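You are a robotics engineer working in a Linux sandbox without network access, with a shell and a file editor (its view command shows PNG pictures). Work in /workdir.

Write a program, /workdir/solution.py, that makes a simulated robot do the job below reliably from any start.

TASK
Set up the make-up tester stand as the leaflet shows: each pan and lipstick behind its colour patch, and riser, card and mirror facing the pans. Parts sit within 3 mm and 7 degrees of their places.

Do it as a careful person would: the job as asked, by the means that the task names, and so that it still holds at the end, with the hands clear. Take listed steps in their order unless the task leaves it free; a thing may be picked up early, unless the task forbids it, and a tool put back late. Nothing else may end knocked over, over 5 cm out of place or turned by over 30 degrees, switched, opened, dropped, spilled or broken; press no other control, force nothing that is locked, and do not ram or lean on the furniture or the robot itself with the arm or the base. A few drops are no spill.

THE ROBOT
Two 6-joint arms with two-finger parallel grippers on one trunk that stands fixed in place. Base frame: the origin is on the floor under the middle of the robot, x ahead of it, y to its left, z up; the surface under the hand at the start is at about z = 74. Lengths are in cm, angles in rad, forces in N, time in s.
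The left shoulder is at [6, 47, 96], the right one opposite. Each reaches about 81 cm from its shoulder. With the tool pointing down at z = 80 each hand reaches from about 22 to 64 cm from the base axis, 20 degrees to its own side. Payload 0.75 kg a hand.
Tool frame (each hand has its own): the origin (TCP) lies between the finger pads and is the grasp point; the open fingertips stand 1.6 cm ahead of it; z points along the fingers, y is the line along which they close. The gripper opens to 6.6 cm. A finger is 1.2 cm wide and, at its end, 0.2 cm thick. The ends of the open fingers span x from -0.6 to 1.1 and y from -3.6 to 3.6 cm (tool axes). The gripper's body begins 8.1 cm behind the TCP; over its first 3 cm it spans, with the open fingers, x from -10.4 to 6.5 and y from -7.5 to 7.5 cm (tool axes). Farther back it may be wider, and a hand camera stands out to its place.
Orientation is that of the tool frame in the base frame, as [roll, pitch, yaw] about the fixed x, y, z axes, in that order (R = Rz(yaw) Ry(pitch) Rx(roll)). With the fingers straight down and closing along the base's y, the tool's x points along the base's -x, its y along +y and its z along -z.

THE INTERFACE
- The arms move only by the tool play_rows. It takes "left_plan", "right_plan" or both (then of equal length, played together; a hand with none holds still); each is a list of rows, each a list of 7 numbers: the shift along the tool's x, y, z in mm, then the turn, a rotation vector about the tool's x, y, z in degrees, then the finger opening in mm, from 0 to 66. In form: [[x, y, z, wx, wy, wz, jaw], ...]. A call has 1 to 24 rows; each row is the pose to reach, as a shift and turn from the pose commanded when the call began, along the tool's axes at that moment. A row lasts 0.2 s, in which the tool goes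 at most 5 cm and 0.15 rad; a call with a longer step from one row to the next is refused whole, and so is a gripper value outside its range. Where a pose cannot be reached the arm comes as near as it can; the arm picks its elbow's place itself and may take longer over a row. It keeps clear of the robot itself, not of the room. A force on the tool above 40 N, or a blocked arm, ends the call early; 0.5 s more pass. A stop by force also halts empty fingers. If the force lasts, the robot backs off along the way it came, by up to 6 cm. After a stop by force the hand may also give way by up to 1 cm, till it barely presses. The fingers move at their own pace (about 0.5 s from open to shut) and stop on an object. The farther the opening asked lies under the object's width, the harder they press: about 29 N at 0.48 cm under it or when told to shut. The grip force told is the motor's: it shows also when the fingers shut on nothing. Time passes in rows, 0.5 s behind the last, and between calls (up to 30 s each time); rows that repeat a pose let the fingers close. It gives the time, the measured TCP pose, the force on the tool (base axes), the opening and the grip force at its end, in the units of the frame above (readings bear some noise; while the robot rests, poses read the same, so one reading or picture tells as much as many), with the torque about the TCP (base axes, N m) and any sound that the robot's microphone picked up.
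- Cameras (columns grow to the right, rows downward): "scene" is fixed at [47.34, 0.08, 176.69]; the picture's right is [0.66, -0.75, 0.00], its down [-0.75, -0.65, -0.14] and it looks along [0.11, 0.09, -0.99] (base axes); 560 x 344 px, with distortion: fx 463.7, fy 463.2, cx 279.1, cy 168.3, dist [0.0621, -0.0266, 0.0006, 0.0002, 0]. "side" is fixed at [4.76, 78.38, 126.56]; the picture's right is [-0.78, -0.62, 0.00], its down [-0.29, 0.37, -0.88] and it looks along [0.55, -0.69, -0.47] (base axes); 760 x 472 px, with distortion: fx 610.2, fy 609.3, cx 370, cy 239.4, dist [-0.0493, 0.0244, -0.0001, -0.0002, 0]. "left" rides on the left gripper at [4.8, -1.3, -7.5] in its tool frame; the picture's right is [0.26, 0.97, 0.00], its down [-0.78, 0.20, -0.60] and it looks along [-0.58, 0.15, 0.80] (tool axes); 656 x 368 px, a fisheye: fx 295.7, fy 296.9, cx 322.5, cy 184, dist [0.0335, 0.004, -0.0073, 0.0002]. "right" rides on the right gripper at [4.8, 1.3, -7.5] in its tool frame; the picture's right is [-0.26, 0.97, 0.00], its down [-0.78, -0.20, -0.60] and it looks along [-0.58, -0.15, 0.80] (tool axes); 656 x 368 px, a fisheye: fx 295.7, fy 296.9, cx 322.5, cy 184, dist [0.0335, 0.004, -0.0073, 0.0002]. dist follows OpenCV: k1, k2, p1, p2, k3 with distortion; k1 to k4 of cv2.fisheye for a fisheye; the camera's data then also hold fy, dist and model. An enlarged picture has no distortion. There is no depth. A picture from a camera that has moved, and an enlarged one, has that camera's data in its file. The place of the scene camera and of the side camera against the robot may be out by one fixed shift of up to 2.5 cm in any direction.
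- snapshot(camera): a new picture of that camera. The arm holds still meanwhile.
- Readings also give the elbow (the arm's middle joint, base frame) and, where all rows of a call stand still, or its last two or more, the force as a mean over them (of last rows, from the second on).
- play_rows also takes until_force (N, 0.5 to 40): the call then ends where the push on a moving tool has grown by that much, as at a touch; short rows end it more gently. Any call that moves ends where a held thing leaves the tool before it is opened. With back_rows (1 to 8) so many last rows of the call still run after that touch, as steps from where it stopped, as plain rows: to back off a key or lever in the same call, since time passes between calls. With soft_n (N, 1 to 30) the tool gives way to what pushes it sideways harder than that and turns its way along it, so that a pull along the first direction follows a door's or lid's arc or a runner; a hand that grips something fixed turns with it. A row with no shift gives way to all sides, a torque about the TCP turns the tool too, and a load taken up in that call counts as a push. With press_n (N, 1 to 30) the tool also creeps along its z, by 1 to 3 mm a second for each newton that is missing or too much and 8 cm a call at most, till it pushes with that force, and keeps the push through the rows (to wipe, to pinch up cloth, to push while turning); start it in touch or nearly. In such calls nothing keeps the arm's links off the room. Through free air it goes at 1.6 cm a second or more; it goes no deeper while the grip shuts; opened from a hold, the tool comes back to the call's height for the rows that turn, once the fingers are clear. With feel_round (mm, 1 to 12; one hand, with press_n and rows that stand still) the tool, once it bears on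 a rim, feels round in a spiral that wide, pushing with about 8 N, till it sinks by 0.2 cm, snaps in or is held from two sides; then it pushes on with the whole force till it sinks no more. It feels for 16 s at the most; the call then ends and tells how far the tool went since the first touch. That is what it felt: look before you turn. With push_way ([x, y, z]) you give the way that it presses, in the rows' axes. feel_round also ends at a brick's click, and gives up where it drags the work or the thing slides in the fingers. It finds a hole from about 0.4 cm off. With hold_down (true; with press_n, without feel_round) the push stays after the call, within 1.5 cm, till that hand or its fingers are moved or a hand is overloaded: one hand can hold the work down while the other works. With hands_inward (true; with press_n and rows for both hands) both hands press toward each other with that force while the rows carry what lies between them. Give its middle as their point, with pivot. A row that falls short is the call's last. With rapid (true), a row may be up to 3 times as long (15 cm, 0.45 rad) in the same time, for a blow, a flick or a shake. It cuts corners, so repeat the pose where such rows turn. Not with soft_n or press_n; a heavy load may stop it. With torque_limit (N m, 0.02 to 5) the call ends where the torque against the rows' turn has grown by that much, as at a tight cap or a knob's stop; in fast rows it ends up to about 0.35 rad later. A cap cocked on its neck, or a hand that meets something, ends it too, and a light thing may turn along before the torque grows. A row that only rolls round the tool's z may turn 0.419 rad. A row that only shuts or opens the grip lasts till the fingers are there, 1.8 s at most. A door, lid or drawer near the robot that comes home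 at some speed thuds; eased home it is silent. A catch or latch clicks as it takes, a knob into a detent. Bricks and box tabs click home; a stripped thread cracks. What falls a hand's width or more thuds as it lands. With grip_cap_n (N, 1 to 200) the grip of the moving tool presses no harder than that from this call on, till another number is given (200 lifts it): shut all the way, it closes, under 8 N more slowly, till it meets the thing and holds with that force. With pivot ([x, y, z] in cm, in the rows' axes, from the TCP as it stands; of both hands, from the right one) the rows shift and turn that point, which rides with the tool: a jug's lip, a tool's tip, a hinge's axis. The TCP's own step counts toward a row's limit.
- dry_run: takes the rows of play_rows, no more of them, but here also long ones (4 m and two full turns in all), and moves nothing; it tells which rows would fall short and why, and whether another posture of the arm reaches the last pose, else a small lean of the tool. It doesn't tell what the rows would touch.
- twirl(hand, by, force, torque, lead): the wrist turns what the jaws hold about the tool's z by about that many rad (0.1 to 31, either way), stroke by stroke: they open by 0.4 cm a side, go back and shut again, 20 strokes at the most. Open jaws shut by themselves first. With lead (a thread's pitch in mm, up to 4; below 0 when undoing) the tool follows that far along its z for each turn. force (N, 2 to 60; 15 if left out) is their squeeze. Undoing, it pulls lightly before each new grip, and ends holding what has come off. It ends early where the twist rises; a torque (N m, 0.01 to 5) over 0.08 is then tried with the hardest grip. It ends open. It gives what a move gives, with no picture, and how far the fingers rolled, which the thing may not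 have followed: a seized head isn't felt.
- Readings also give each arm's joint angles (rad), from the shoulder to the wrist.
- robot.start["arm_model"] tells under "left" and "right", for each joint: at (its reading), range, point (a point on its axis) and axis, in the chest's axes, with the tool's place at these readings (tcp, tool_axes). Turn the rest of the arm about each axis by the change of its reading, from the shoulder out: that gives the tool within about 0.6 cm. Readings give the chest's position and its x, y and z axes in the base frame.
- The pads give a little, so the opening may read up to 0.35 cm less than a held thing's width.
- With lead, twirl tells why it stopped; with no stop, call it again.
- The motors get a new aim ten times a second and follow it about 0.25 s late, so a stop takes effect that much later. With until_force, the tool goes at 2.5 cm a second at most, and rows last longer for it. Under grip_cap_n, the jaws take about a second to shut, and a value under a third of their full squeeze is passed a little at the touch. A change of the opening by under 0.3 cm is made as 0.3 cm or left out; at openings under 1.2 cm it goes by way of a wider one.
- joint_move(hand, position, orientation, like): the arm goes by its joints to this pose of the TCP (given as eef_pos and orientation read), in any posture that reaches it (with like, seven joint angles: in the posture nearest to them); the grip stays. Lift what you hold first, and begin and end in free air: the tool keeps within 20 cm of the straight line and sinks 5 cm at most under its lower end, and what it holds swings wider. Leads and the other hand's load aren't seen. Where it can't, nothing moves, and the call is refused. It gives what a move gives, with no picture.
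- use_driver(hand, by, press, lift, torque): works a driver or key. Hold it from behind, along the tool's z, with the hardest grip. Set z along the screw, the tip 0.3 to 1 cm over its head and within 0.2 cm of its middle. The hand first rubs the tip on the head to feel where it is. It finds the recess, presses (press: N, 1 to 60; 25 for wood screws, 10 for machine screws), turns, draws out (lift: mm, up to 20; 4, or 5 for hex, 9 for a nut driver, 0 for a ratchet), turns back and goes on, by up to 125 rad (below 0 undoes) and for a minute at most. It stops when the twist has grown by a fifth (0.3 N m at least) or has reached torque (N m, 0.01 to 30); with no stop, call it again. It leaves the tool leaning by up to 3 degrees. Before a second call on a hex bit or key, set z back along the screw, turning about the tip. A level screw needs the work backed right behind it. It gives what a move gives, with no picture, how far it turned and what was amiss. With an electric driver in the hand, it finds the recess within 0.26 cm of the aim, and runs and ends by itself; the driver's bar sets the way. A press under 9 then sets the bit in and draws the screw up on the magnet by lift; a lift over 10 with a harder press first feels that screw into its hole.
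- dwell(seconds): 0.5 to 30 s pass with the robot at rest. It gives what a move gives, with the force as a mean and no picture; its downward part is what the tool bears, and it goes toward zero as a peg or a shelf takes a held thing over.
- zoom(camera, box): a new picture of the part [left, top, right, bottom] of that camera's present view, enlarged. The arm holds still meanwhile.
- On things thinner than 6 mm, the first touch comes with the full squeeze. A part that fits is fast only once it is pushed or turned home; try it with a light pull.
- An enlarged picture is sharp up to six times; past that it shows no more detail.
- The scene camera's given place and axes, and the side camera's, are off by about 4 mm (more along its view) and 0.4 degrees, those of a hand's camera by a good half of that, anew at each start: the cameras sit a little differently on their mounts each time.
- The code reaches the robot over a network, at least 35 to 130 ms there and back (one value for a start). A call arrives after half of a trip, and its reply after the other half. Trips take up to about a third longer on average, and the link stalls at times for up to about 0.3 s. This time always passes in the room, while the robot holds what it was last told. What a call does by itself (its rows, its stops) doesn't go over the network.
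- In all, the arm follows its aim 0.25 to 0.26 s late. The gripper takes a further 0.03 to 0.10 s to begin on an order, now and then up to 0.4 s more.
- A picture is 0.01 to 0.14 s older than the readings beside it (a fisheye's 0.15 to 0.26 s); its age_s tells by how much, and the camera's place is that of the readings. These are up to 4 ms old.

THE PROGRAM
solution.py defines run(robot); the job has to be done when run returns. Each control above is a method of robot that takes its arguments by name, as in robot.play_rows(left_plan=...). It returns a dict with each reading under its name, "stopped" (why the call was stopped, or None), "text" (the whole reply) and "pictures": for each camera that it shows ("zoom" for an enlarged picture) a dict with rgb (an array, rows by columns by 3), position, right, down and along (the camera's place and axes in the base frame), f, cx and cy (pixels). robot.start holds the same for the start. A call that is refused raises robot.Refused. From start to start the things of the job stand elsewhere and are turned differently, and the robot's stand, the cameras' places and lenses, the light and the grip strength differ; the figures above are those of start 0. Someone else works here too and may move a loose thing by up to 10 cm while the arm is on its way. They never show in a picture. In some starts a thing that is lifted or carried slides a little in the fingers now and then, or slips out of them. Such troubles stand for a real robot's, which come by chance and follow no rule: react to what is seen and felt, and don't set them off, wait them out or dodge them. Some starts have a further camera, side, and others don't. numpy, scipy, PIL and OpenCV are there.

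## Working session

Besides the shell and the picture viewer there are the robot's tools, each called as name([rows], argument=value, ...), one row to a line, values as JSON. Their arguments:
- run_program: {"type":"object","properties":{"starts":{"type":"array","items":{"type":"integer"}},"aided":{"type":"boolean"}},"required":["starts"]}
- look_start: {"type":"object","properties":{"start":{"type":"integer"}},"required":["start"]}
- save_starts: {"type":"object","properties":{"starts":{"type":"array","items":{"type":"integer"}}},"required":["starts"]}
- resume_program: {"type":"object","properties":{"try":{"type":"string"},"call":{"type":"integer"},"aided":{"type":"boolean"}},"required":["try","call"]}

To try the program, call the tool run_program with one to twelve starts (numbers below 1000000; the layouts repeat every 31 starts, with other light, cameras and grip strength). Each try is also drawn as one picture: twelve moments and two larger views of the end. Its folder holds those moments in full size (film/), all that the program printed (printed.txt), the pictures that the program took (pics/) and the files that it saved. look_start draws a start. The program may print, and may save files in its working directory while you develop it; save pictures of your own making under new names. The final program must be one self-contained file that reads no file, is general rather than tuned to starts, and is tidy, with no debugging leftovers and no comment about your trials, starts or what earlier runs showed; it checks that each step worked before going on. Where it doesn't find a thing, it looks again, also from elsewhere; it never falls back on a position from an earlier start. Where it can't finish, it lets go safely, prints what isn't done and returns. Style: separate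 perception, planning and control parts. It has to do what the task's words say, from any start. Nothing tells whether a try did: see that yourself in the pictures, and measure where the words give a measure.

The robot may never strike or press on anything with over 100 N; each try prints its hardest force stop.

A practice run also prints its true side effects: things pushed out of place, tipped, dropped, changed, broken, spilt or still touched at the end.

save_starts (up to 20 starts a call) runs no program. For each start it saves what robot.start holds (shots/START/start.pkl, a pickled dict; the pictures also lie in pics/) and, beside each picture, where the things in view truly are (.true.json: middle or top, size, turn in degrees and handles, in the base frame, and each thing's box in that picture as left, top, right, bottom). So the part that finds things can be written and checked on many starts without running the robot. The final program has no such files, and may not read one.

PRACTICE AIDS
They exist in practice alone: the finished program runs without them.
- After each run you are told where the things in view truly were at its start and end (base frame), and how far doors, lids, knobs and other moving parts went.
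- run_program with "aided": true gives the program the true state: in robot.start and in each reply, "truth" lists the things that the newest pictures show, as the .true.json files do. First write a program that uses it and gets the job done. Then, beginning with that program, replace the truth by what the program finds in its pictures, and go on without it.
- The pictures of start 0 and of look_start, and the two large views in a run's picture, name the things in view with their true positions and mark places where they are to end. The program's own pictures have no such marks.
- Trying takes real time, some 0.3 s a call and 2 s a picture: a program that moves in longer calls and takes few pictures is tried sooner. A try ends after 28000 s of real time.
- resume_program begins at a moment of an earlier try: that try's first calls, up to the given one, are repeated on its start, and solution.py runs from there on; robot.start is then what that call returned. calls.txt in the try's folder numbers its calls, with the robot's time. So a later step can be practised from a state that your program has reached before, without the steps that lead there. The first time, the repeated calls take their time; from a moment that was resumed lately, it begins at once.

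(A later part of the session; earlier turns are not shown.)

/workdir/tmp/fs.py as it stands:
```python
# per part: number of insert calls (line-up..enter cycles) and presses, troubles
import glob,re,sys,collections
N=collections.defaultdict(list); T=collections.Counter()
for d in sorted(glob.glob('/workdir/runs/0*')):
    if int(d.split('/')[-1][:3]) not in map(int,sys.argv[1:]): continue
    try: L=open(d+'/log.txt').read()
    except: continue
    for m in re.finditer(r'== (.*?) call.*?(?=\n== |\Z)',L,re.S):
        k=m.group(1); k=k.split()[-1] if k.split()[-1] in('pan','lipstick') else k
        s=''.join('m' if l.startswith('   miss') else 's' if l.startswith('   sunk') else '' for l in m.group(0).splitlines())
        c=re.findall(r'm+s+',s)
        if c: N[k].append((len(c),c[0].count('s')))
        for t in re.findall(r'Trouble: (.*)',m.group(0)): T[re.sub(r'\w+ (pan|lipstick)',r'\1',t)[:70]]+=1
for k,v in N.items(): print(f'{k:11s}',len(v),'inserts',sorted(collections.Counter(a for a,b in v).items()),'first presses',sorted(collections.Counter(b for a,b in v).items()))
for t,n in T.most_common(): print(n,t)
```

```bash
cd /workdir && cat src/p20_parts.py src/p25_things.py
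```

```text
# ---------------------------------------------------------------------------
# The kit. A part's x runs to the right and its y to the back, as seen from its front.
# ---------------------------------------------------------------------------

PLATE_TOP = 1.6
COLUMNS = (-9.5, -5.5, -1.5, 2.5)
PAN_ROWS = ((-1.1, ('pink', 'purple', 'blue', 'green')), (-5.6, ('grey', 'gold', 'orange', 'brown')))
LIPSTICK_ROW = ('red', 'rose', 'orange', 'purple')
RISER_AT, SLOT_AT, SOCKET_AT = (-3.5, 3.5), (-3.5, 7.0), (8.6, 3.6)
BIG_TUBE_AT, SMALL_TUBE_AT = (6.8, -4.8), (10.3, -2.2)


def white_block(width, depth, low, high, at=(0, 0)):
    """Only the top of a white block stands out; its sides fade into their shadow."""
    return block('white', width, depth, high - 0.02, high, at), block('shade', width, depth, low, high - 0.02, at, False)


def base_shape():
    solids = [*white_block(24, 16.4, 0, PLATE_TOP), *white_block(13, 1.5, PLATE_TOP, 3.0, SLOT_AT),
              block('brass', 2.35, 2.35, PLATE_TOP, 3.57, SOCKET_AT),
              lathed('brass', [(0.94, PLATE_TOP), (0.94, 4.2)], BIG_TUBE_AT),
              lathed('brass', [(0.74, PLATE_TOP), (0.74, 4.2)], SMALL_TUBE_AT)]
    solids += [lathed('brass', [(0.35, PLATE_TOP), (0.35, 2.2), (0.2, 2.4)], (RISER_AT[0] + side, RISER_AT[1]))
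               for side in (-6, 6)]
    marks = [Mark(colour, 'white', rectangle(2.4, 0.55), shifted(x, y - 1.9, PLATE_TOP + 0.005))
             for y, colours in PAN_ROWS for x, colour in zip(COLUMNS, colours)]
    return Shape(solids, marks)


def pan_shape(colour):
    return Shape([block(colour, 2.67, 2.67, 0, 1.45)], step=0.12)


def lipstick_shape(colour):
    return Shape([block(colour, 1.86, 1.86, 0, 4.14), lathed('brass', [(0.735, 4.14), (0.735, 5.55)]),
                  lathed(colour, [(0.61, 5.55), (0.61, 6.3), (0.43, 7.0), (0.15, 7.3)])], step=0.15)


def riser_shape():
    marks = [Mark(colour, 'black', rectangle(2.03, 1.15), shifted(x - RISER_AT[0], -1.705, 1.75) @ turned('x', 90))
             for x, colour in zip(COLUMNS, LIPSTICK_ROW)]
    return Shape([block('black', 16, 3.4, 0, 2.78)], marks)


def card_shape():
    corners = rectangle(12, 13) + (0, 6.5)
    prints = [('card', corners)]
    for colour, radius, middle in (('blush', 4.85, (-3.65, 1.65)), ('cream', 4.05, (4.05, 1.35))):
        blob = np.clip(circle(radius, 40) + middle, corners[0], corners[2])
        prints.append((colour, blob[ConvexHull(blob).vertices]))
    return Shape([block('white', 12, 0.3, 0, 13.4)],
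                 [Mark(colour, 'white', outline, shifted(0, -0.155, 0.4) @ turned('x', 90)) for colour, outline in prints])


def mirror_shape():
    disc = [(x, side * 0.325, 9.9 + z) for side in (-1, 1) for x, z in circle(2.88, 32)]
    glass = Mark('glass', 'brass', circle(2.6, 32), shifted(0, -0.33, 9.9) @ turned('x', 90))
    return Shape([block('brass', 0.8, 0.8, 0, 7.05), Solid('brass', disc)], [glass], step=0.15)


def big_brush_shape():
    return Shape([lathed('pink', [(0.6, 0), (0.6, 7.8)]), lathed('brass', [(0.64, 7.8), (0.64, 9.8)]),
                  lathed('hair', [(0.64, 9.8), (1.14, 10.6), (1.27, 11.5), (1.0, 12.4), (0.3, 12.9)])], step=0.15)


def slim_brush_shape():
    return Shape([lathed('petrol', [(0.38, 0), (0.38, 8.8)]), lathed('brass', [(0.43, 8.8), (0.43, 10.8)]),
                  lathed('hair', [(0.43, 10.8), (0.47, 11.6), (0.15, 12.5)])], step=0.15)


def holder_shape():
    return Shape([block('wood', 15.6, 3.96, 0, 3.0)])


def foot_shape():
    return Shape([block('wood', 10, 4, 0, 0.6), block('wood', 10, 1.6, 0.6, 2.4)])


def leaflet_shape():
    return Shape([block('white', 42, 0.3, low, high, (0, 0.15), high < 20).moved(turned('x', -15))
                  for low, high in ((0.1, 3), (3, 12), (12, 31.2))], step=0.5)


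TABLE = (Shape([block('table', 200, 200, -3, 0, outlined=False)]), shifted(50, 0, TABLE_Z))
WALL = Shape([block('white', 120, 2, 0, 60, (0, 14.5), False)])
TRUNK = (Shape([block('black', 34, 130, 0, 11, outlined=False)]), shifted(2, 0, TABLE_Z))
FOREARM = Shape([block('black', 5.5, 5.5, -26, 2.5, outlined=False)])
SPOT = Shape([lathed('table', [(3.2, 0.5), (3.2, 4)], outlined=False)])
FINGERTIP, WIDEST = np.array([0.38, 0.0, 1.7]), 6.6


@functools.lru_cache(maxsize=2)
def palm_shape(side):
    """The gripper without its fingers, in the tool's axes; side is the sign of the camera's y."""
    return Shape([block('black', 5.4, 15, -11, -8.1, (0.15, 0), False),
                  block('black', 2.8, 2.8, -9.7, -6.9, (5.3, 1.4 * side), False),
                  block('black', 5.6, 6, -14, -8.1, (-7.8, 0), False),
                  block('black', 10, 6, -14, -10, (-2, 0), False), block('black', 6, 6, -22, -11, outlined=False)])


@functools.lru_cache(maxsize=64)
def finger_shape(opening):
    """Both fingers in the tool's axes; only their wedges are outlined."""
    solids = []
    for side in (-1, 1):
        wedge = [(x, y, 1.7) for x in (-0.12, 0.88) for y in (0.027, 0.196)]
        wedge += [(x, y, -3.5) for x in (-1.22, 1.98) for y in (0.497, 2.27)]
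        root = [(x, y, z) for x, z in ((-1.3, -3.4), (2.1, -3.4), (-2.2, -4.2), (2.95, -4.2), (-2.2, -8.1), (2.4, -8.1),
                                       (2.95, -5.4)) for y in (0.49, 2.55)]
        solids += [Solid('black', [(x, side * (opening / 2 + y), z) for x, y, z in corners], corners is wedge)
                   for corners in (wedge, root)]
    return Shape(solids, step=0.15)


SMALL = 5.0  # the radius of the largest thing that may be mistaken for a piece of another
UPRIGHT = np.eye(4)


def clash(*bodies):
    return gap_between(*bodies) < -0.4


class Thing:
    """Something in the room. It lies at offset from its parent: another thing, an arm, or None for the world.

    credit counts the views that bore it out there since it was found, less those that did not.
    One that is perched has dropped onto other things, and may lie askew. Its sisters differ from it only in colour.
    """
    done = strayed = dropped = perched = False
    stand, seats, fallen, sisters = None, (), (), ()

    def __init__(self, name, shape, period=360, parent=None, offset=None):
        self.name, self.shape, self.period = name, shape, period
        self.parent, self.offset = parent, offset
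        self.doubt, self.play, self.yaws = 0.1, 2, np.arange(0, period, 15 if shape.radius < SMALL else 7.5)
        self.credit, self.sought, self.front_evidence, self.lost_at = 0, False, 0.0, None

    @property
    def pose(self):
        if self.parent is None:
            return self.offset
        return None if self.parent.pose is None else self.parent.pose @ self.offset

    def put(self, pose, parent=None):
        self.parent, self.offset = parent, pose if parent is None else inverse(parent.pose) @ pose
        self.perched &= parent is None

    def lose(self):
        self.dropped |= self.parent is not None
        self.strayed |= self.credit > 0 or self.dropped
        self.lost_at, self.parent, self.offset, self.sought = self.place, None, None, False

    @property
    def place(self):
        """Where it is, or was last known to be."""
        return self.root.lost_at if self.pose is None else self.pose[:3, 3]

    @property
    def expected(self):
        """The pose from which a fit starts."""
        return self.pose

    @property
    def root(self):
        """The thing that stands on the table and bears this one."""
        return self.parent.root if isinstance(self.parent, Thing) else self

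    @property
    def spread(self):
        """How far it may lie on its parent from where it is known, in its own axes. In a hole it may lean by play."""
        turn = math.degrees(self.doubt / max(self.shape.radius, 3))
        if self.perched:
            return askew_spread(self.shape, self.doubt, turn + 1)
        if self.parent is None:
            return level_spread(self.pose, self.doubt, turn)
        return spread(self.doubt, self.doubt, 0.07, self.play, 1.5, max(turn, 1.5) * (self.period > 45))

    @property
    def rests(self):
        """Each attitude in which it may be on the table, with the yaws to try; one that was lost may have fallen."""
        attitudes = self.fallen if self.stand else [UPRIGHT, *self.fallen * self.strayed]
        return [(attitude, self.yaws if attitude is UPRIGHT else np.arange(0, 360, 8)) for attitude in attitudes]

    @property
    def turns(self):
        """The turns after which it looks the same."""
        return [turned('z', yaw) for yaw in range(0, 360, self.period)]


@dataclass(eq=False)
class Seat:
    """A place for a part: a pose in the axes of host, or of the world if that is None, sunk in by depth.

    slant tells by how many degrees the part is meant to lean there, within the play of its hole.
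    """
    host: Thing
    offset: np.ndarray
    depth: float = 0.0
    slant: float = 0.0

    @property
    def pose(self):
        return self.offset if self.host is None else self.host.pose @ self.offset

    def turned(self, turn):
        return Seat(self.host, self.offset @ turn, self.depth)

    def slanted(self, degrees):
        return Seat(self.host, self.offset @ turned('x', degrees), self.depth, abs(degrees))

    def raised(self, height):
        """The part's pose when drawn up by height: along its own axis out of a hole, straight up off a top."""
        return self.pose @ shifted(z=height) if self.depth else shifted(z=height) @ self.pose


@dataclass(eq=False)
class Grasp:
    """A pose of the tool in a part's axes, and the part's width there.

    A part beyond an upright grasp is approached with a lean (degrees about its x) and tipped toward the robot.
    With a grasp that has a righting, the part cannot be stood up: it is let go in that attitude and tips onto its foot.
    """
    pose: np.ndarray
    width: float
    cost: float
    lean: float = 0.0
    righting: np.ndarray = None

    @property
    def opening(self):
        """How wide the fingers are on their way in."""
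        return min(self.width + 2 + 4.4 * abs(math.sin(math.radians(self.lean))), WIDEST)

    def fits(self, opening):
        """Whether shut fingers that read this opening have the part between them; their pads give a little."""
        return max(0.9 * self.width - 0.27, 0.08) < opening < 1.1 * self.width + 0.06

    def entry(self):
        """The tool's pose in the axes of the part before that is tipped."""
        return turned_about(carry(self.pose, FINGERTIP), 'x', self.lean) @ self.pose

    def tipping(self):
        return turned_about((0, -2 * np.sign(self.lean), -0.6), 'x', 0.62 * self.lean)


def grasp_at(tip, heading, tilt, width, cost):
    """The fingertips at tip, closing across heading and pointing along it by tilt from straight down."""
    pose = shifted(*tip) @ turned('z', heading) @ turned('y', 180 - tilt) @ shifted(*-FINGERTIP)
    return Grasp(pose, width, cost)


def low_grasps(height, width, tilts, best_tilt, headings=(0,), cost=0.0):
    """Grasps on a part's upright axis with the fingers' lowest corner at height."""
    return [grasp_at((0, 0, height + 0.5 * abs(math.sin(math.radians(tilt)))), heading, tilt, width,
                     cost + abs(tilt - best_tilt) / 40 + 0.5 * (tilt < 0)) for heading in headings for tilt in tilts]


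def riser_grasps():
    """By its front and back, high up and toward an end where it is cramped; if it has toppled, by its top and bottom."""
    cramped = [replace(grasp, pose=shifted(x=x) @ grasp.pose, cost=grasp.cost + 3 + abs(x) / 4)
               for x in (-4, 0, 4) for grasp in low_grasps(1.8, 3.4, range(-30, 31, 10), 0, (0, 180))]
    toppled = [replace(grasp, pose=inverse(shifted(y=-1.39 * side) @ lying(1.7, 90 * side)) @ grasp.pose,
                       righting=turned_about((0, 1.7 * side, 0), 'x', -36 * side))
               for side in (-1, 1) for grasp in low_grasps(1.8, 2.78, range(-30, 31, 10), 0, (0, 180))]
    return low_grasps(1.0, 3.4, range(-45, 46, 5), 10, (0, 180)) + cramped + toppled


def lipstick_grasps():
    """By the flats of its case or, where there is no room for that, from any side by its round collar."""
    return low_grasps(2.3, 1.86, (*range(-40, 61, 5), 70, 80, 90), 25) + low_grasps(4.7, 1.47, range(0, 71, 10), 25, range(0, 90, 15), 4)


def card_grasps():
    upright = [grasp_at((x, 0, z), heading, tilt, 0.3, abs(x) / 12 + (11.5 - z) / 10 + abs(tilt) / 120)
               for x in (-4.5, -2.5, 0, 2.5, 4.5) for z in (11.5, 9.0) for heading in (0, 180) for tilt in range(-90, 91, 15)]
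    return upright + [Grasp(grasp.pose, grasp.width, grasp.cost + 0.5 + abs(lean) / 15, lean)
                      for grasp in upright if carry(grasp.pose, FINGERTIP)[2] > 11 and grasp.pose[2, 2] < -0.6
                      for lean in range(-42, 43, 7) if lean]


def shaft_grasps(width, heights, headings, tilts):
    """Across a thin shaft, with the fingertips past its axis or, where it lies on the table, just down to that."""
    return [grasp_at(carry(turned('z', heading), (past * np.sign(tilt), 0, z)), heading, tilt, width,
                     abs(tilt - 43) / 60 + abs(z - 5) / 5 + (past == 0))
            for z in heights for heading in headings for tilt in tilts for past in (0.35, 0)[:1 + (abs(tilt) >= 60)]]


def mirror_grasps():
    on_stem = shaft_grasps(0.8, (4, 5, 6), (0, 90, 180, 270), (-75, -60, -45, *range(35, 90, 7)))
    on_disc = [grasp_at(carry(turned('z', heading) @ turned('y', -tilt), (0, 0, 0.8)) + (0, 0, 9.9), heading, tilt,
                        0.65, 0.5 + abs(tilt) / 120) for heading in (0, 180) for tilt in range(-90, 91, 15)]
    return on_stem + on_disc


def brush_grasps(width):
    return shaft_grasps(width, (4, 5, 6, 7.3), (0,), (-60, -45, *range(30, 80, 6)))


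def lying(height, lean=90):
    """The attitude of a part that has fallen on its back."""
    return shifted(z=height) @ turned('x', -lean)


class Part(Thing):
    """A thing that belongs at the seat home. One that cannot stand alone waits at the seat stand.

    fallen lists the attitudes in which it may end up on the table when it is dropped.
    """

    def __init__(self, name, shape, period, grasps, home, stand=None, fallen=()):
        super().__init__(name, shape, period, *((stand.host, stand.offset) if stand else ()))
        self.grasps, self.home, self.stand, self.fallen = grasps, home, stand, fallen
        self.seats = [seat for seat in (home, stand) if seat]
        self.slants, self.failed, self.seated = (0,), set(), None

    def lose(self):
        super().lose()
        self.seated = None

    @property
    def done(self):
        return self.seated is not None and self.parent is self.home.host

    @property
    def expected(self):
        return rigid(self.pose[:3, :3], self.seated.pose[:3, 3]) if self.done else self.pose

    @property
    def seat(self):
        """Where it rests now."""
        depth = max([seat.depth for seat in self.seats if seat.host is self.parent], default=0)
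        return Seat(self.parent, self.offset, depth)


class Scene:
    """All things of the job, with the parts in the leaflet's order."""

    def __init__(self):
        base, leaflet = Thing('base', base_shape()), Thing('leaflet', leaflet_shape())
        holder, foot = Thing('holder', holder_shape()), Thing('foot', foot_shape())
        pans = [Part(f'{colour} pan', pan_shape(colour), 90, low_grasps(0.62, 2.67, range(-25, 41, 5), 15),
                     Seat(base, shifted(x, y, PLATE_TOP - 0.5), 0.5))
                for y, colours in PAN_ROWS for x, colour in reversed(list(zip(COLUMNS, colours)))]
        riser = Part('riser', riser_shape(), 360, riser_grasps(), Seat(base, shifted(*RISER_AT, PLATE_TOP), 0.8),
                     fallen=[lying(1.7), lying(1.7, -90)])
        card = Part('card', card_shape(), 360, card_grasps(), Seat(base, shifted(*SLOT_AT, 1.75), 1.25),
                    Seat(foot, shifted(0, 0, 0.6), 1.8))
        lipsticks = [Part(f'{colour} lipstick', lipstick_shape(colour), 90, lipstick_grasps(),
                          Seat(riser, shifted(x - RISER_AT[0], 0, 1.38), 1.4), fallen=[lying(0.93)])
                     for x, colour in reversed(list(zip(COLUMNS, LIPSTICK_ROW)))]
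        mirror = Part('mirror', mirror_shape(), 360, mirror_grasps(), Seat(base, shifted(*SOCKET_AT, 1.8), 1.77),
                      Seat(holder, shifted(4.7, 0, 0.4), 2.6), [lying(0.4), UPRIGHT])
        brushes = [Part('big brush', big_brush_shape(), 18, brush_grasps(1.2), Seat(base, shifted(*BIG_TUBE_AT, PLATE_TOP), 2.6),
                        Seat(holder, shifted(-5.5, 0, 0.4), 2.6), [lying(0.6, 86.7), UPRIGHT]),
                   Part('slim brush', slim_brush_shape(), 18, brush_grasps(0.76), Seat(base, shifted(*SMALL_TUBE_AT, PLATE_TOP), 2.6),
                        Seat(holder, shifted(-1.0, 0, 0.4), 2.6), [lying(0.38), UPRIGHT])]
        for family in (pans, lipsticks):
            for part in family:
                part.sisters = [other for other in family if other is not part]
        base.doubt, leaflet.yaws, card.play, card.slants = 0, np.arange(-105, -74, 5), 4, range(-9, 10, 3)
        self.base, self.leaflet, self.riser, self.card, self.trodden = base, leaflet, riser, card, {}
        self.parts = [*pans, riser, card, *lipsticks, mirror, *brushes]
        self.things = [base, leaflet, holder, foot, *self.parts]

    @property
    def missing(self):
        return [thing for thing in self.things if thing.parent is None and thing.pose is None]

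    def settle(self, thing, pose, perched=False):
        """Notes that a thing stands on the table at pose: there is table under it, and no small thing in its way."""
        for other in self.standing([thing]):
            if other.parent is None and other.shape.radius < SMALL and clash(thing.shape, pose, other.shape, other.pose):
                other.lose()
        thing.put(pose)
        thing.perched = perched
        thing.doubt, thing.credit = 0.6 * (thing is not self.base), math.inf if thing in (self.base, self.leaflet) else 0
        for one in (thing, *self.load(thing)):
            one.front_evidence = 0.0
        self.trodden[thing] = carry(pose, thing.shape.solids[0].points)[:, :2]

    def load(self, thing):
        """All things that sit in this one."""
        return [one for child in self.things if child.parent is thing for one in (child, *self.load(child))]

    def assembly(self, thing):
        """The shape of a thing together with all that sits in it."""
        solids, marks = list(thing.shape.solids), list(thing.shape.marks)
        for child in self.things:
            if child.parent is thing:
                inner = self.assembly(child)
                solids += [solid.moved(child.offset) for solid in inner.solids]
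                marks += [mark.moved(child.offset) for mark in inner.marks]
        return thing.shape if len(solids) == len(thing.shape.solids) else Shape(solids, marks)

    def standing(self, without=()):
        """The things whose place is known and that no hand holds."""
        return [thing for thing in self.things if thing not in without and thing.pose is not None and thing.root.parent is None]

    def bodies(self, without=()):
        return [(thing.shape, thing.pose) for thing in self.standing(without)]
```

```bash
cd /workdir && python3 tmp/fs.py 28 30 35; cat src/p38_look.py
```

```text
pan         287 inserts [(1, 285), (2, 2)] first presses [(1, 195), (2, 62), (3, 7), (4, 8), (5, 12), (6, 1), (7, 2)]
riser       35 inserts [(1, 22), (2, 6), (3, 5), (4, 2)] first presses [(2, 14), (3, 7), (5, 1), (7, 9), (8, 4)]
card        36 inserts [(1, 36)] first presses [(3, 30), (4, 3), (5, 2), (9, 1)]
lipstick    138 inserts [(1, 136), (2, 2)] first presses [(2, 80), (3, 35), (4, 7), (5, 8), (6, 5), (7, 3)]
mirror      35 inserts [(1, 32), (2, 1), (3, 1), (6, 1)] first presses [(2, 16), (3, 14), (5, 1), (6, 3), (7, 1)]
big brush   36 inserts [(1, 36)] first presses [(2, 29), (3, 6), (4, 1)]
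slim brush  36 inserts [(1, 34), (2, 2)] first presses [(1, 1), (2, 20), (3, 9), (4, 1), (5, 1), (6, 2), (7, 1), (8, 1)]
46 no way was found for the riser.
38 the pan or its place was not found.
26 the mirror or its place was not found.
10 the riser is not where it was.
6 the fingers missed the mirror.
5 the mirror has slid in the fingers.
4 the card has slid in the fingers.
4 the pan is not where it was.
3 no way was found for the mirror.
3 the riser slipped out of the fingers.
3 the pan is not turned as it was.
2 the riser has slid in the fingers.
1 the mirror did not go in.
1 the fingers missed the big brush.
1 the slim brush slipped out of the fingers.
1 the mirror is not where it was.
1 the card is not where it was.
1 the fingers missed the pan.
1 the lipstick is not turned as it was.
1 the riser did not go in.
1 the fingers missed the riser.
def mount_from_fingers(picture, told_tool, opening):
    """The pose of a hand's camera in the axes of its fingers, from their outline in its picture."""
    view = View(picture)
    view.pose = inverse(told_tool) @ view.pose
    fit_shapes([view], [Fit(finger_shape(opening), np.eye(4))], camera_spread=spread(0.2, 0.2, 0.3, 0.2, 0.2, 0.2),
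               searches=(16, 10, 6, 3, 3))
    return view.pose


def riders_of(arm):
    """The arm's hand and load in the axes of its camera."""
    to_camera = inverse(arm.pose @ arm.mount)
    return [(shape, to_camera @ pose) for shape, pose in arm.bodies()]


def camera_play(arm):
    return moved_spread(arm.calibration.spread(), inverse(arm.mount))


def in_sight(view, thing):
    points = carry(inverse(view.pose) @ thing.pose, thing.shape.fillers)
    return (view.shows(view.lens(points)) & (points[:, 2] > 1)).any()


def anchor(view, arm, scene):
    """Finds the base in the arm's view and calibrates the arm on it; if the arm is calibrated, the base may have been moved."""
    base = scene.base
    fit = search(view, scene, base, riders_of(arm), camera_play(arm))
    if fit is None:
        return False
    if base.pose is None or arm.anchored and length(six_of(inverse(base.pose) @ fit.pose) * (1, 1, 1, 20, 20, 20)) > 3.5:
        scene.settle(base, fit.pose)
    elif arm.anchored:
        arm.calibration.distrust()
    elif abs(wrapped(yaw_of(fit.pose) - yaw_of(base.pose))) > 90:
        base.put(base.pose @ turned('z', 180))
    arm.anchored = True
    arm.calibration.learn_pose(base.pose @ inverse(fit.pose) @ view.pose @ inverse(arm.mount))
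    view.pose = arm.pose @ arm.mount
    return True


def locked(fits, scene):
    """Whether the base, with all that sits in it, shows where the fits have it."""
    return scene.base in fits and pooled([fit for thing, fit in fits.items() if thing.root is scene.base]).share > 0.48


def adrift(fits, scene):
    """Whether much of the base should show, and does not."""
    return scene.base in fits and fits[scene.base].seen > 150 and not locked(fits, scene)


def align(view, arm, scene, others=(), searches=NEAR):
    """Brings the arm's calibration and all standing things in its view up to date; gives the fit of each."""
    def fitted(widths, latitude):
        view.pose, fits = arm.pose @ arm.mount, {}
        for thing in scene.standing():
            if any(in_sight(view, one) for one in (thing, *scene.load(thing))):
                fits[thing] = Fit(thing.shape, thing.expected, thing.spread, fits.get(thing.parent))
        steps, covariance = fit_shapes([view], list(fits.values()), [TABLE, *others], riders_of(arm), latitude * camera_play(arm), widths)
        return fits, view.pose, latitude * steps, latitude ** 2 * covariance

    result = fitted(searches, 1)
    if adrift(result[0], scene) and locked((wider := fitted(FARTHEST, 2))[0], scene):
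        result = wider
    fits, found, steps, covariance = result
    if any(fit.good for fit in fits.values()) and not adrift(fits, scene):
        arm.calibration.learn(steps, covariance, found @ inverse(arm.mount))
    view.pose = arm.pose @ arm.mount
    for thing, fit in fits.items():
        if thing is not scene.base and any(fits[one].good for one in (thing, *scene.load(thing)) if one in fits):
            pose = (thing.parent.pose @ inverse(fit.carrier.pose) if thing.parent else view.pose @ inverse(found)) @ fit.pose
            thing.put(pose if thing.parent or thing.perched else levelled(pose, fit.pose), thing.parent)
            thing.doubt = min(thing.doubt, 0.3)
    return fits


def review(view, scene, fits, riders):
    """Gives up the loose things that the view does not bear out, and seeks anew those whose load it does not show."""
    for thing, fit in fits.items():
        if thing in scene.standing() and thing.parent is None and thing is not scene.base \
                and view.resolves(fit.pose[:3, 3], thing.shape.radius):
            load = [fits[one] for one in scene.load(thing) if one in fits]
            whole, far = pooled([fit, *load]), length(fit.pose[:3, 3] - view.pose[:3, 3]) > 20
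            hiding = [*scene.bodies([thing]), *((rider, view.pose @ pose) for rider, pose in riders)]
            if fit.in_view and (fit.convincing or whole.convincing):
                thing.credit += thing.credit < 3
            elif fit.in_view and max(fit.share, whole.share) < (0.45 if thing.credit else 0.7):
                thing.credit -= 1
            if thing.credit < 0 or fit.in_view and (fit.gone and not whole.good or miscoloured(view, thing, fit.pose, hiding, far)):
                thing.lose()
            elif load and pooled(load).in_view and pooled(load).gone and (again := search(view, scene, thing, riders)):
                scene.settle(thing, again.pose)


def check_fronts(view, scene, things, others):
    """Gathers evidence on which way the things face that look alike from both sides but for their print.

    Of a riser that has toppled, it matters instead which way its holes face.
    """
    for thing in things:
        if thing.shape.marks and thing in scene.standing() and not thing.done:
            match, axis = (hole_match, 'y') if thing is scene.riser and lean_of(thing.pose) > 45 else (print_match, 'z')
            around, flip = [*scene.bodies([thing]), *others], turned_about(thing.shape.middle, axis, 180)
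            thing.front_evidence += match(view, thing.shape, thing.pose, around) - match(view, thing.shape, thing.pose @ flip, around)
            if thing.front_evidence < -0.2:
                thing.offset, thing.front_evidence = thing.offset @ flip, -thing.front_evidence


def fit_part(views, part, play, others, enough=0.42):
    """Finds a part that may be off by play, given in its own axes, in views whose poses are known.

    Where not enough of its outline shows there, it is sought farther off.
    """
    def tried(columns):
        for start in (0, *np.kron(np.eye(columns.shape[1]), [[3.5], [-3.5]])):
            fit = Fit(part.shape, part.pose, columns)
            fit_shapes(views, [fit], [TABLE, *others], searches=searches, start=start)
            yield fit
            if fit.share > max(enough, 0.85 - 0.5 * fit.fill):
                return

    searches = (22, 12, 6, 3, 3) if part.shape.radius < 8 else (40, 22, 12, 6, 3, 3)
    fits = list(tried(play))
    if max(fit.share for fit in fits) < 0.42:
        fits += [fit for fit in tried(3 * play) if fit.convincing]
    fit = max(fits, key=lambda one: merit(one) + 0.1 * (one is fits[0]))
    if fit.good:
        part.put(fit.pose, part.parent)
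    return fit


def check_seat(views, scene, part, others):
    """Judges from these views whether a part that was let go at its place sits there; if not, it counts as not done."""
    if not (part.done and views):
        return
    part.doubt, others = 0.1, [*scene.bodies([part]), *others]
    seated = Fit(part.shape, part.expected, part.spread)
    fit_shapes(views, [seated], [TABLE, *others], searches=(6, 4, 3))
    part.put(seated.pose, part.parent)
    free = fit_part(views, part, spread(0.15, 0.15, 0.2, 3, 3, 3 * (part.period > 45)), others)
    miss = inverse(part.seated.pose) @ free.pose
    print('   left', part.name, miss[:3, 3].round(2), np.degrees(vector_of(miss)).round(1), f'{free.share:.2f} {free.fill:.2f} / {seated.share:.2f} {seated.fill:.2f}')  # dev
    astray = length(miss[:2, 3]) > 0.45 or miss[2, 3] > 0.35 or length(vector_of(miss)) > math.radians(9)
    if seated.gone and seated.fill < 0.18 and seated.in_view and not free.good:
        part.lose()
    elif astray and free.convincing and (free.share > seated.share + 0.15 or seated.share > 0.75):
        part.seated = None
    elif astray:
        part.put(seated.pose, part.parent)


def play_in_fingers(part):
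    """How far a held part may have slid since it was last seen, in its own axes."""
    return moved_spread(spread(0.2, 0.04, 0.2, 0.7, 3, 0.7), inverse(part.offset) @ shifted(*FINGERTIP))
```

View /workdir/tmp/m.png

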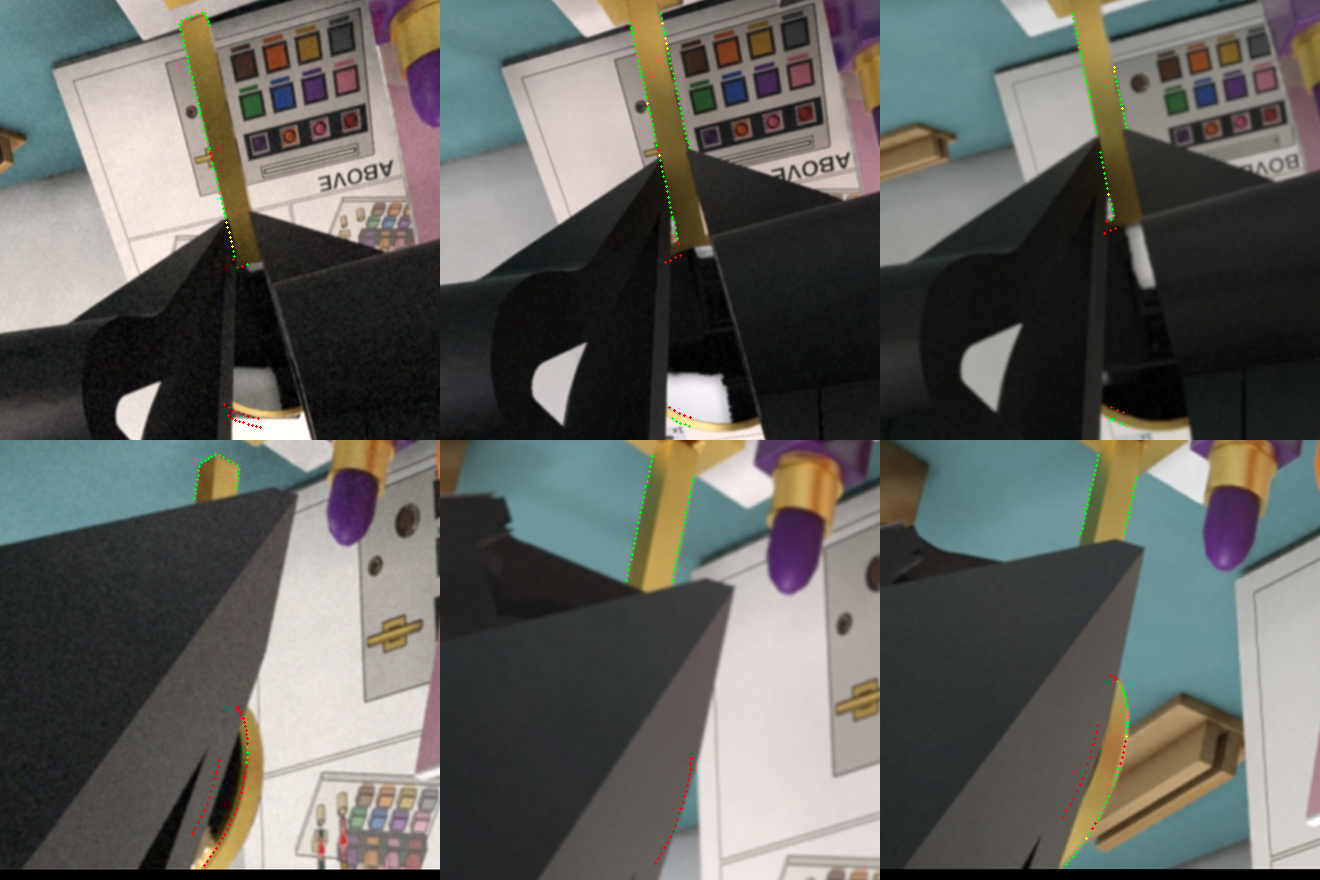

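```bash
cd /workdir && cat tmp/t2.py; cat tmp/dev.py; sed -n 1,230p src/p50_planning.py
```

```text
import sys,glob; sys.path.insert(0,'/workdir/tmp')
from off import *
S={t.name:t for t in Scene().things}
ims=[]
for run,st,ns in ((28,80,(434,435)),(35,131,None),(35,126,None)):
    L=load(f'/workdir/runs/{run:03d}_start{st}/looks.pkl'); rec=[r for r in L if r.get('part')=='mirror' and len(r['ns'])==2][0 if ns else 1]
    V=[getview(run,st,n) for n in rec['ns']]; tool=V[0][0]['tool']
    oth=[(S[k].shape,f[0]) for k,f in {**V[0][0]['fits'],**V[1][0]['fits']}.items() if k!='mirror']+V[0][2]+V[1][2]
    P=S['mirror']; P.put(rec['before']); play=moved_spread(spread(0.2,0.04,0.2,0.7,3,0.7),inverse(P.pose)@tool@shifted(*FINGERTIP))
    f=fit_part([v for r,v,b in V],P,play,oth); d=six_of(inverse(rec['before'])@f.pose); print(st,(inverse(tool)@rec['before'])[:3,:3].round(1).tolist(),f.share,f.fill,d[:3].round(2),np.degrees(d[3:]).round(1))
    for r,v,b in V: ims.append(edgeplot(v,P.shape,f.pose,[TABLE,*oth],size=440))
Image.fromarray(np.vstack([np.hstack(ims[i::2]) for i in range(2)])).save('tmp/m.png')
from dbg import *
import sol,time,os
NAMES={'base':'white tester base','riser':'black lipstick riser','big brush':'big blusher brush','slim brush':'slim eyeshadow brush'}
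def tname(n): return NAMES.get(n) or n.replace('rose','pink').replace(' pan',' eyeshadow pan').replace(' lipstick',' tester lipstick')
def short(n): return n.replace(' lipstick','L').replace(' pan','P')
TIMES={}
class Spy:
    def __init__(s,robot,n=0): s.r=robot; s.start=robot.start; s.Refused=robot.Refused; s.n=n
    def __getstate__(s): return {'n':s.n,'start':s.start}
    def __setstate__(s,d): s.__dict__.update(d)
    def __getattr__(s,k):
        if k.startswith('__') or k=='r': raise AttributeError(k)
        f=getattr(s.r,k)
        def g(**a):
            s.n+=1; t=time.time(); r=f(**a); TIMES[k]=TIMES.get(k,0)+time.time()-t; TIMES['n'+k]=TIMES.get('n'+k,0)+1
            if k=='zoom': s.pic=dict(r['pictures']['zoom'])
            elif r['stopped']: print('  STOPPED',s.n,r['stopped'],'|',repr(r['text'][-200:]))
            return r
        return g
def dump(name,obj):
    with open(name,'ab') as f: pickle.dump(obj,f)
def load(name):
    out=[]
    with open(name,'rb') as f:
        while True:
            try: out.append(pickle.load(f))
            except EOFError: return out
def hook(spy,save=True):
    old=sol.align; oldp=sol.fit_part; olds=sol.search_all; oldv=sol.View.__init__; oldi=sol.Job.install
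    def init(self,p):
        oldv(self,p); self.n=spy.n
        Image.fromarray(p['rgb']).save(f'r{spy.n:04d}.png',compress_level=1); dump('cams.pkl',(spy.n,{k:v for k,v in p.items() if k!='rgb'}))
    sol.View.__init__=init
    def show(view,bodies,others,tag):
        if save and tag=='s': Image.fromarray(overlay(view,bodies,[TABLE,*others])).save(f'o{view.n:04d}{tag}.jpg',quality=88)
    def align(view,arm,scene,others=(),*a,**k):
        before=arm.pose; t=time.time()
        fits=old(view,arm,scene,others,*a,**k)
        d=six_of(inverse(before)@arm.pose)
        print(f'  look {view.n} {arm.name[0]} {length(d[:3]):.2f}cm {np.degrees(length(d[3:])):.1f}d',' '.join(f"{short(t.name)}:{f.share:.1f}/{f.fill:.1f}/{f.seen}" for t,f in fits.items() if f.seen>=30 and (not f.good or t is scene.base)),f'{time.time()-t:.1f}s')
        dump('looks.pkl',dict(n=view.n,riders=[p for s,p in arm.bodies()],arm=arm.name,cam=view.pose,tool=arm.pose,width=arm.width,load=arm.load and (arm.load.name,arm.load.pose),fits={t.name:(f.pose,f.seen,f.share,f.fill) for t,f in fits.items()}))
        show(view,[(t.shape,f.pose) for t,f in fits.items()],[*arm.bodies(),*others],'')
        return fits
    def fit_part(views,part,play,others,**k):
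        before=part.pose; f=oldp(views,part,play,others,**k); d=six_of(inverse(before)@f.pose)
        print(f'  part {[v.n for v in views]} {f.share:.2f}/{f.fill:.2f}/{f.seen}',d[:3].round(2),np.degrees(d[3:]).round(1))
        dump('looks.pkl',dict(part=part.name,ns=[v.n for v in views],pose=f.pose,before=before))
        for v in views: show(v,[(part.shape,f.pose)],others,'p')
        return f
    def search_all(view,scene,riders=()):
        if not scene.missing: return
        t=time.time(); m=scene.missing; olds(view,scene,riders); new=[x for x in m if x.pose is not None]
        print('  found',view.n,' '.join(f'{short(x.name)}({x.pose[0,3]:.1f},{x.pose[1,3]:.1f},{yaw_of(x.pose):.0f})' for x in new),f'{time.time()-t:.1f}s')
        show(view,scene.bodies(),[(s,view.pose@p) for s,p in riders],'s')
    def install(job,part):
        if not part.done:
            print('==',part.name,'call',spy.n,flush=True); pickle.dump(job,open(f'job{spy.n}.pkl','wb'))
        return oldi(job,part)
    oldf=sol.Arm.follow
    def follow(arm,path,trust=2.5):
        rec=dict(n=spy.n+1,arm=arm.name,start=arm.joints,goal=np.array(path[-1]),before=arm.ways,free=trust>0,trust=trust,sag=arm.band.sag.copy(),rows=len(path),load=arm.load and arm.load.name,slack=arm.band.slack.copy())
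        ok=oldf(arm,path,trust); rec.update(aim=arm.aim,ok=ok,end=arm.joints,ways=arm.ways,state=arm.calibration.state.copy(),width=arm.width); dump('moves.pkl',rec); return ok
    sol.Arm.follow=follow
    sol.align=align; sol.fit_part=fit_part; sol.search_all=search_all; sol.Job.install=install
def resumed(robot,path):
    job=pickle.load(open(path,'rb')); spy=job.robot; spy.r=robot; spy.Refused=robot.Refused; hook(spy); return job
# ---------------------------------------------------------------------------
# Planning
# ---------------------------------------------------------------------------

STANDOFF, HOVER, RELEASE_ROOM = 6.0, 2.0, 0.7
MEETING_AT = (40, 0, 99)
BLOCKED = 100.0


def room_bodies(scene, without=()):
    """All that stands in the way. Parts at their places count as upright, since they give way within their play."""
    wall = [] if scene.leaflet.pose is None else [(WALL, scene.leaflet.pose)]
    return [TABLE, TRUNK, *wall, *((thing.shape, thing.seated.pose if thing.done else thing.pose) for thing in scene.standing(without))]


class Obstacles:
    """Bodies to keep clear of."""

    def __init__(self, bodies):
        self.bodies = bodies
        self.middles = np.array([carry(pose, shape.middle) for shape, pose in bodies])
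        self.radii = np.array([shape.radius for shape, _ in bodies])

    def crowding(self, shape, pose, least, ample):
        """A cost for each body that comes nearer to the shape than ample; BLOCKED if nearer than least."""
        near = length(self.middles - carry(pose, shape.middle)) < self.radii + shape.radius + ample
        gaps = np.array([gap_between(shape, pose, *self.bodies[index], ample) for index in np.flatnonzero(near)])
        return (((ample - gaps) / (ample - least)) ** 2 + BLOCKED * (gaps < least)).sum()

    def hand_cost(self, arm, tool, opening, finger_room=(0.02, 0.7)):
        return (self.crowding(finger_shape(round(opening, 1)), tool, *finger_room)
                + self.crowding(palm_shape(arm.chain.side), tool, 0.4, 2.5))

    def arm_cost(self, arm, joints, opening, finger_room=(0.02, 0.7)):
        forearm, tool = arm.calibration.frames(joints)
        return self.hand_cost(arm, tool, opening, finger_room) + self.crowding(FOREARM, forearm, 1, 3)


def strain(arm, tools):
    """A cost of coming near the joints' limits at these poses of the tool; BLOCKED if one is out of reach."""
    room = math.inf
    for tool in tools:
        room = min(room, arm.chain.room(arm.calibration.solve(tool)))
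        if room < 0:
            return BLOCKED
    return 8 * max(0.35 - room, 0) ** 2


class Stop:
    """An arm picks a part up from a seat, or sets it down there."""

    def __init__(self, arm, grasp, seat, picking, obstacles):
        if grasp.righting is not None and seat.host is None and not picking:
            seat = Seat(None, seat.offset @ grasp.righting)
        self.arm, self.grasp, self.seat, self.obstacles = arm, grasp, seat, obstacles
        self.opening = grasp.opening if picking else grasp.width + RELEASE_ROOM
        entry, holding = (seat.pose @ grasp.entry, seat.turned(grasp.tipping)) if picking else (seat.pose @ grasp.pose, seat)
        self.tools = [entry, holding.raised(seat.depth + HOVER) @ grasp.pose, entry @ shifted(z=-STANDOFF)]
        self.strain = strain(arm, self.tools) + seat.slant / 4

    def cost(self):
        cost = self.strain
        for tool, opening, weight in zip(self.tools, (self.opening, self.grasp.width, self.opening), (1, 0.5, 0.5)):
            if cost < BLOCKED:
                crowding = self.obstacles.arm_cost(self.arm, self.arm.calibration.solve(tool), opening)
                cost += crowding if crowding >= BLOCKED else weight * crowding
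        return cost


@dataclass
class Hold:
    """An arm holds the part already."""
    arm: object
    grasp: Grasp
    strain = cost = 0.0

    @classmethod
    def of(cls, arm):
        return cls(arm, replace(arm.grasp, pose=inverse(arm.load.offset), cost=0, lean=0))


def stops(hands, part, seat, picking, obstacles):
    """For each (arm, grasp) of hands that reaches the seat, its stops: one for each way in which the part may lie there."""
    seats = [seat.turned(turn) for turn in part.turns]
    if not picking:
        seats = [one.slanted(slant) for one in seats for slant in part.slants]
    every = {hand: [Stop(*hand, one, picking, obstacles) for one in seats] for hand in hands}
    return {hand: near for hand, options in every.items() if (near := [stop for stop in options if stop.strain < BLOCKED])}


def cheapest(options, trials=60):
    """The cost and the steps of the cheapest of options, which lists (fixed cost, steps); BLOCKED and None if none is free."""
    best, best_cost = None, BLOCKED
    for bound, fixed, steps in sorted(((fixed + sum(step.strain for step in steps), fixed, steps)
                                       for fixed, steps in options), key=lambda entry: entry[0]):
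        trials -= best is not None
        if bound >= best_cost or trials < 0:
            break
        cost = fixed
        for step in steps:
            cost += step.cost if cost < best_cost else 0
        if cost < best_cost:
            best, best_cost = steps, cost
    return best_cost, best


def direct_leg(picks, places, trials=60):
    """The best pick and place with the same arm and grasp."""
    return cheapest([(grasp.cost, (pick, place)) for arm, grasp in picks
                     for pick in picks[arm, grasp] for place in places.get((arm, grasp), ())], trials)


def free_stops(options, count=50):
    """The best free stop of each arm and grasp, for the cheapest of them."""
    best = (cheapest([(0, (stop,)) for stop in some], 2)[1] for some in options.values())
    return sorted((steps[0] for steps in best if steps), key=lambda stop: stop.cost + stop.grasp.cost)[:count]


def free_spots(scene, obstacles, cost):
    """The places on the table with room for a part, the cheapest first."""
    table = ConvexHull(np.vstack(list(scene.trodden.values()))).equations
    spots = [spot for spot in np.mgrid[24:84:2.5, -36:60:2.5].reshape(2, -1).T if (table[:, :2] @ spot + table[:, 2]).max() < -1.5]
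    return (spot for spot in sorted(spots, key=cost) if obstacles.crowding(SPOT, standing(*spot, 0), 0.1, 0.2) == 0)


def table_leg(scene, part, picks, places, obstacles):
    """The best pick and place that leave the part on the table where it can be taken straight to its place."""
    legs = (resting_leg(scene, part, rest, picks, places, obstacles) for rest, _ in part.rests if not (part.stand and rest is UPRIGHT))
    return next((leg for leg in legs if leg[1]), (BLOCKED, None))


def resting_leg(scene, part, rest, picks, places, obstacles):
    """A table_leg that leaves the part in the attitude rest."""
    def remoteness(spot):
        return 0.1 * length(spot - part.pose[:2, 3]) + sum(
            min((max(length(spot - arm.chain.shoulder[:2]) - 50, 0) ** 2 / 20 for arm, _ in hands), default=0)
            for hands in (picks, places))

    best_cost, best, period = BLOCKED, None, part.period if rest is UPRIGHT else 360
    rest = shifted(*-carry(rest, part.shape.middle)[:2]) @ rest
    for count, spot in enumerate(itertools.islice(free_spots(scene, obstacles, remoteness), 80)):
        for yaw in range(count * 20 % 45, period, 45):
            seat = Seat(None, standing(*spot, yaw) @ rest)
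            if obstacles.crowding(part.shape, seat.raised(0.6), 0.3, 0.5) == 0:
                first, leg = direct_leg(picks, stops(picks, part, seat, False, obstacles), 5)
                second = direct_leg(stops(places, part, seat, True, obstacles), places, 5)[0] if leg else 0
                if first + second < best_cost:
                    best_cost, best = first + second, leg
        if best_cost < 1.5 + 0.5 * count:
            break
    return best_cost, best


def return_leg(scene, arm):
    """The stop at which the arm can put its load back into the stand that it came from; or None."""
    part, hold = arm.load, Hold.of(arm)
    if part.stand is None or part.stand.host.pose is None:
        return None
    places = stops([(arm, hold.grasp)], part, part.stand, False, Obstacles(room_bodies(scene, [part])))
    steps = direct_leg({(arm, hold.grasp): [hold]}, places)[1]
    return steps and steps[1]


def shedding(scene, arm):
    """A pose of the tool in which its load, as it hangs now, just touches the table where it has room to topple; or None."""
    part, obstacles = arm.load, Obstacles(room_bodies(scene))
    x, y, _ = carry(part.pose, part.shape.middle)
    drop = TABLE_Z + 0.1 - carry(part.pose, part.shape.points)[:, 2].min()

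    def risk(spot):
        return length(spot - (x, y)) + 20 * obstacles.crowding(SPOT, standing(*spot, 0), 0, 2 * part.shape.radius)

    for spot in free_spots(scene, obstacles, risk):
        tool = shifted(*spot - (x, y), drop) @ arm.pose
        if strain(arm, [tool, shifted(z=HOVER) @ tool]) + obstacles.hand_cost(arm, tool, arm.grasp.width + RELEASE_ROOM) \
                + obstacles.crowding(part.shape, tool @ part.offset, 0.05, 0.1) < BLOCKED:
            return tool
    return None


class Meeting:
    """The arm of one stop hands a part over to that of another, which takes it turned about its axis by turn."""
    strain = 0.0

    def __init__(self, give, take, turn, poses, strains):
        self.give, self.take, self.turn, self.poses, self.strains = give, take, turn, poses, strains
        self.pose = None

    def cost(self):
        give, take = self.give, self.take
        cost = 0
        for back, gape in ((0, 0), (0, 2), (STANDOFF / 2, 2)):
            for staying, moving, frame in ((give, take, self.turn), (take, give, inverse(self.turn))):
                hand = Obstacles([(shape, staying.grasp.pose)
                                  for shape in (finger_shape(round(staying.grasp.width, 1)), palm_shape(staying.arm.chain.side))])
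                tool = frame @ moving.grasp.pose @ shifted(z=-back)
                cost += hand.hand_cost(moving.arm, tool, moving.grasp.width + gape, (0.5, 2.5))
                if cost >= BLOCKED:
                    return cost
        costs = (self.strains(give.arm, give.grasp, 0) + self.strains(take.arm, take.grasp, round(yaw_of(self.turn)))
                 + [lean_of(pose) / 60 for pose in self.poses])
        self.pose = self.poses[np.argmin(costs)]
        return cost / 3 + costs.min()


def passing_leg(part, picks, places):
    """The best pick by one arm, place by the other and meeting of the two."""
    poses = [standing(*MEETING_AT[:2], yaw, MEETING_AT[2]) @ turned('x', nod) @ turned('y', sway) @ shifted(*-part.shape.middle)
             for yaw in range(0, 360, 30) for nod in (-35, 0, 35) for sway in (-35, 0, 35)]

    @functools.cache
    def strains(arm, grasp, yaw):
        tools = [pose @ turned('z', yaw) @ grasp.pose for pose in poses]
        return np.array([strain(arm, [tool, tool @ shifted(z=-STANDOFF - 2)]) + 0.1 * abs(arm.calibration.solve(tool)[3])
                         for tool in tools])

    return cheapest([(sum(stop.grasp.cost + stop.cost - stop.strain for stop in (give, take)),
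                      (give, take, Meeting(give, take, turn, poses, strains)))
                     for give, take in itertools.product(free_stops(picks), free_stops(places))
                     if give.arm is not take.arm for turn in part.turns[::2]], 150)


def hands_for(part, arms):
    return [(arm, grasp) for arm in arms for grasp in part.grasps if (arm, grasp) not in part.failed]


def relay_leg(scene, part, arms):
    """Steps that hand a held part to the other arm only for that to hand it back in a better grasp; or None."""
```

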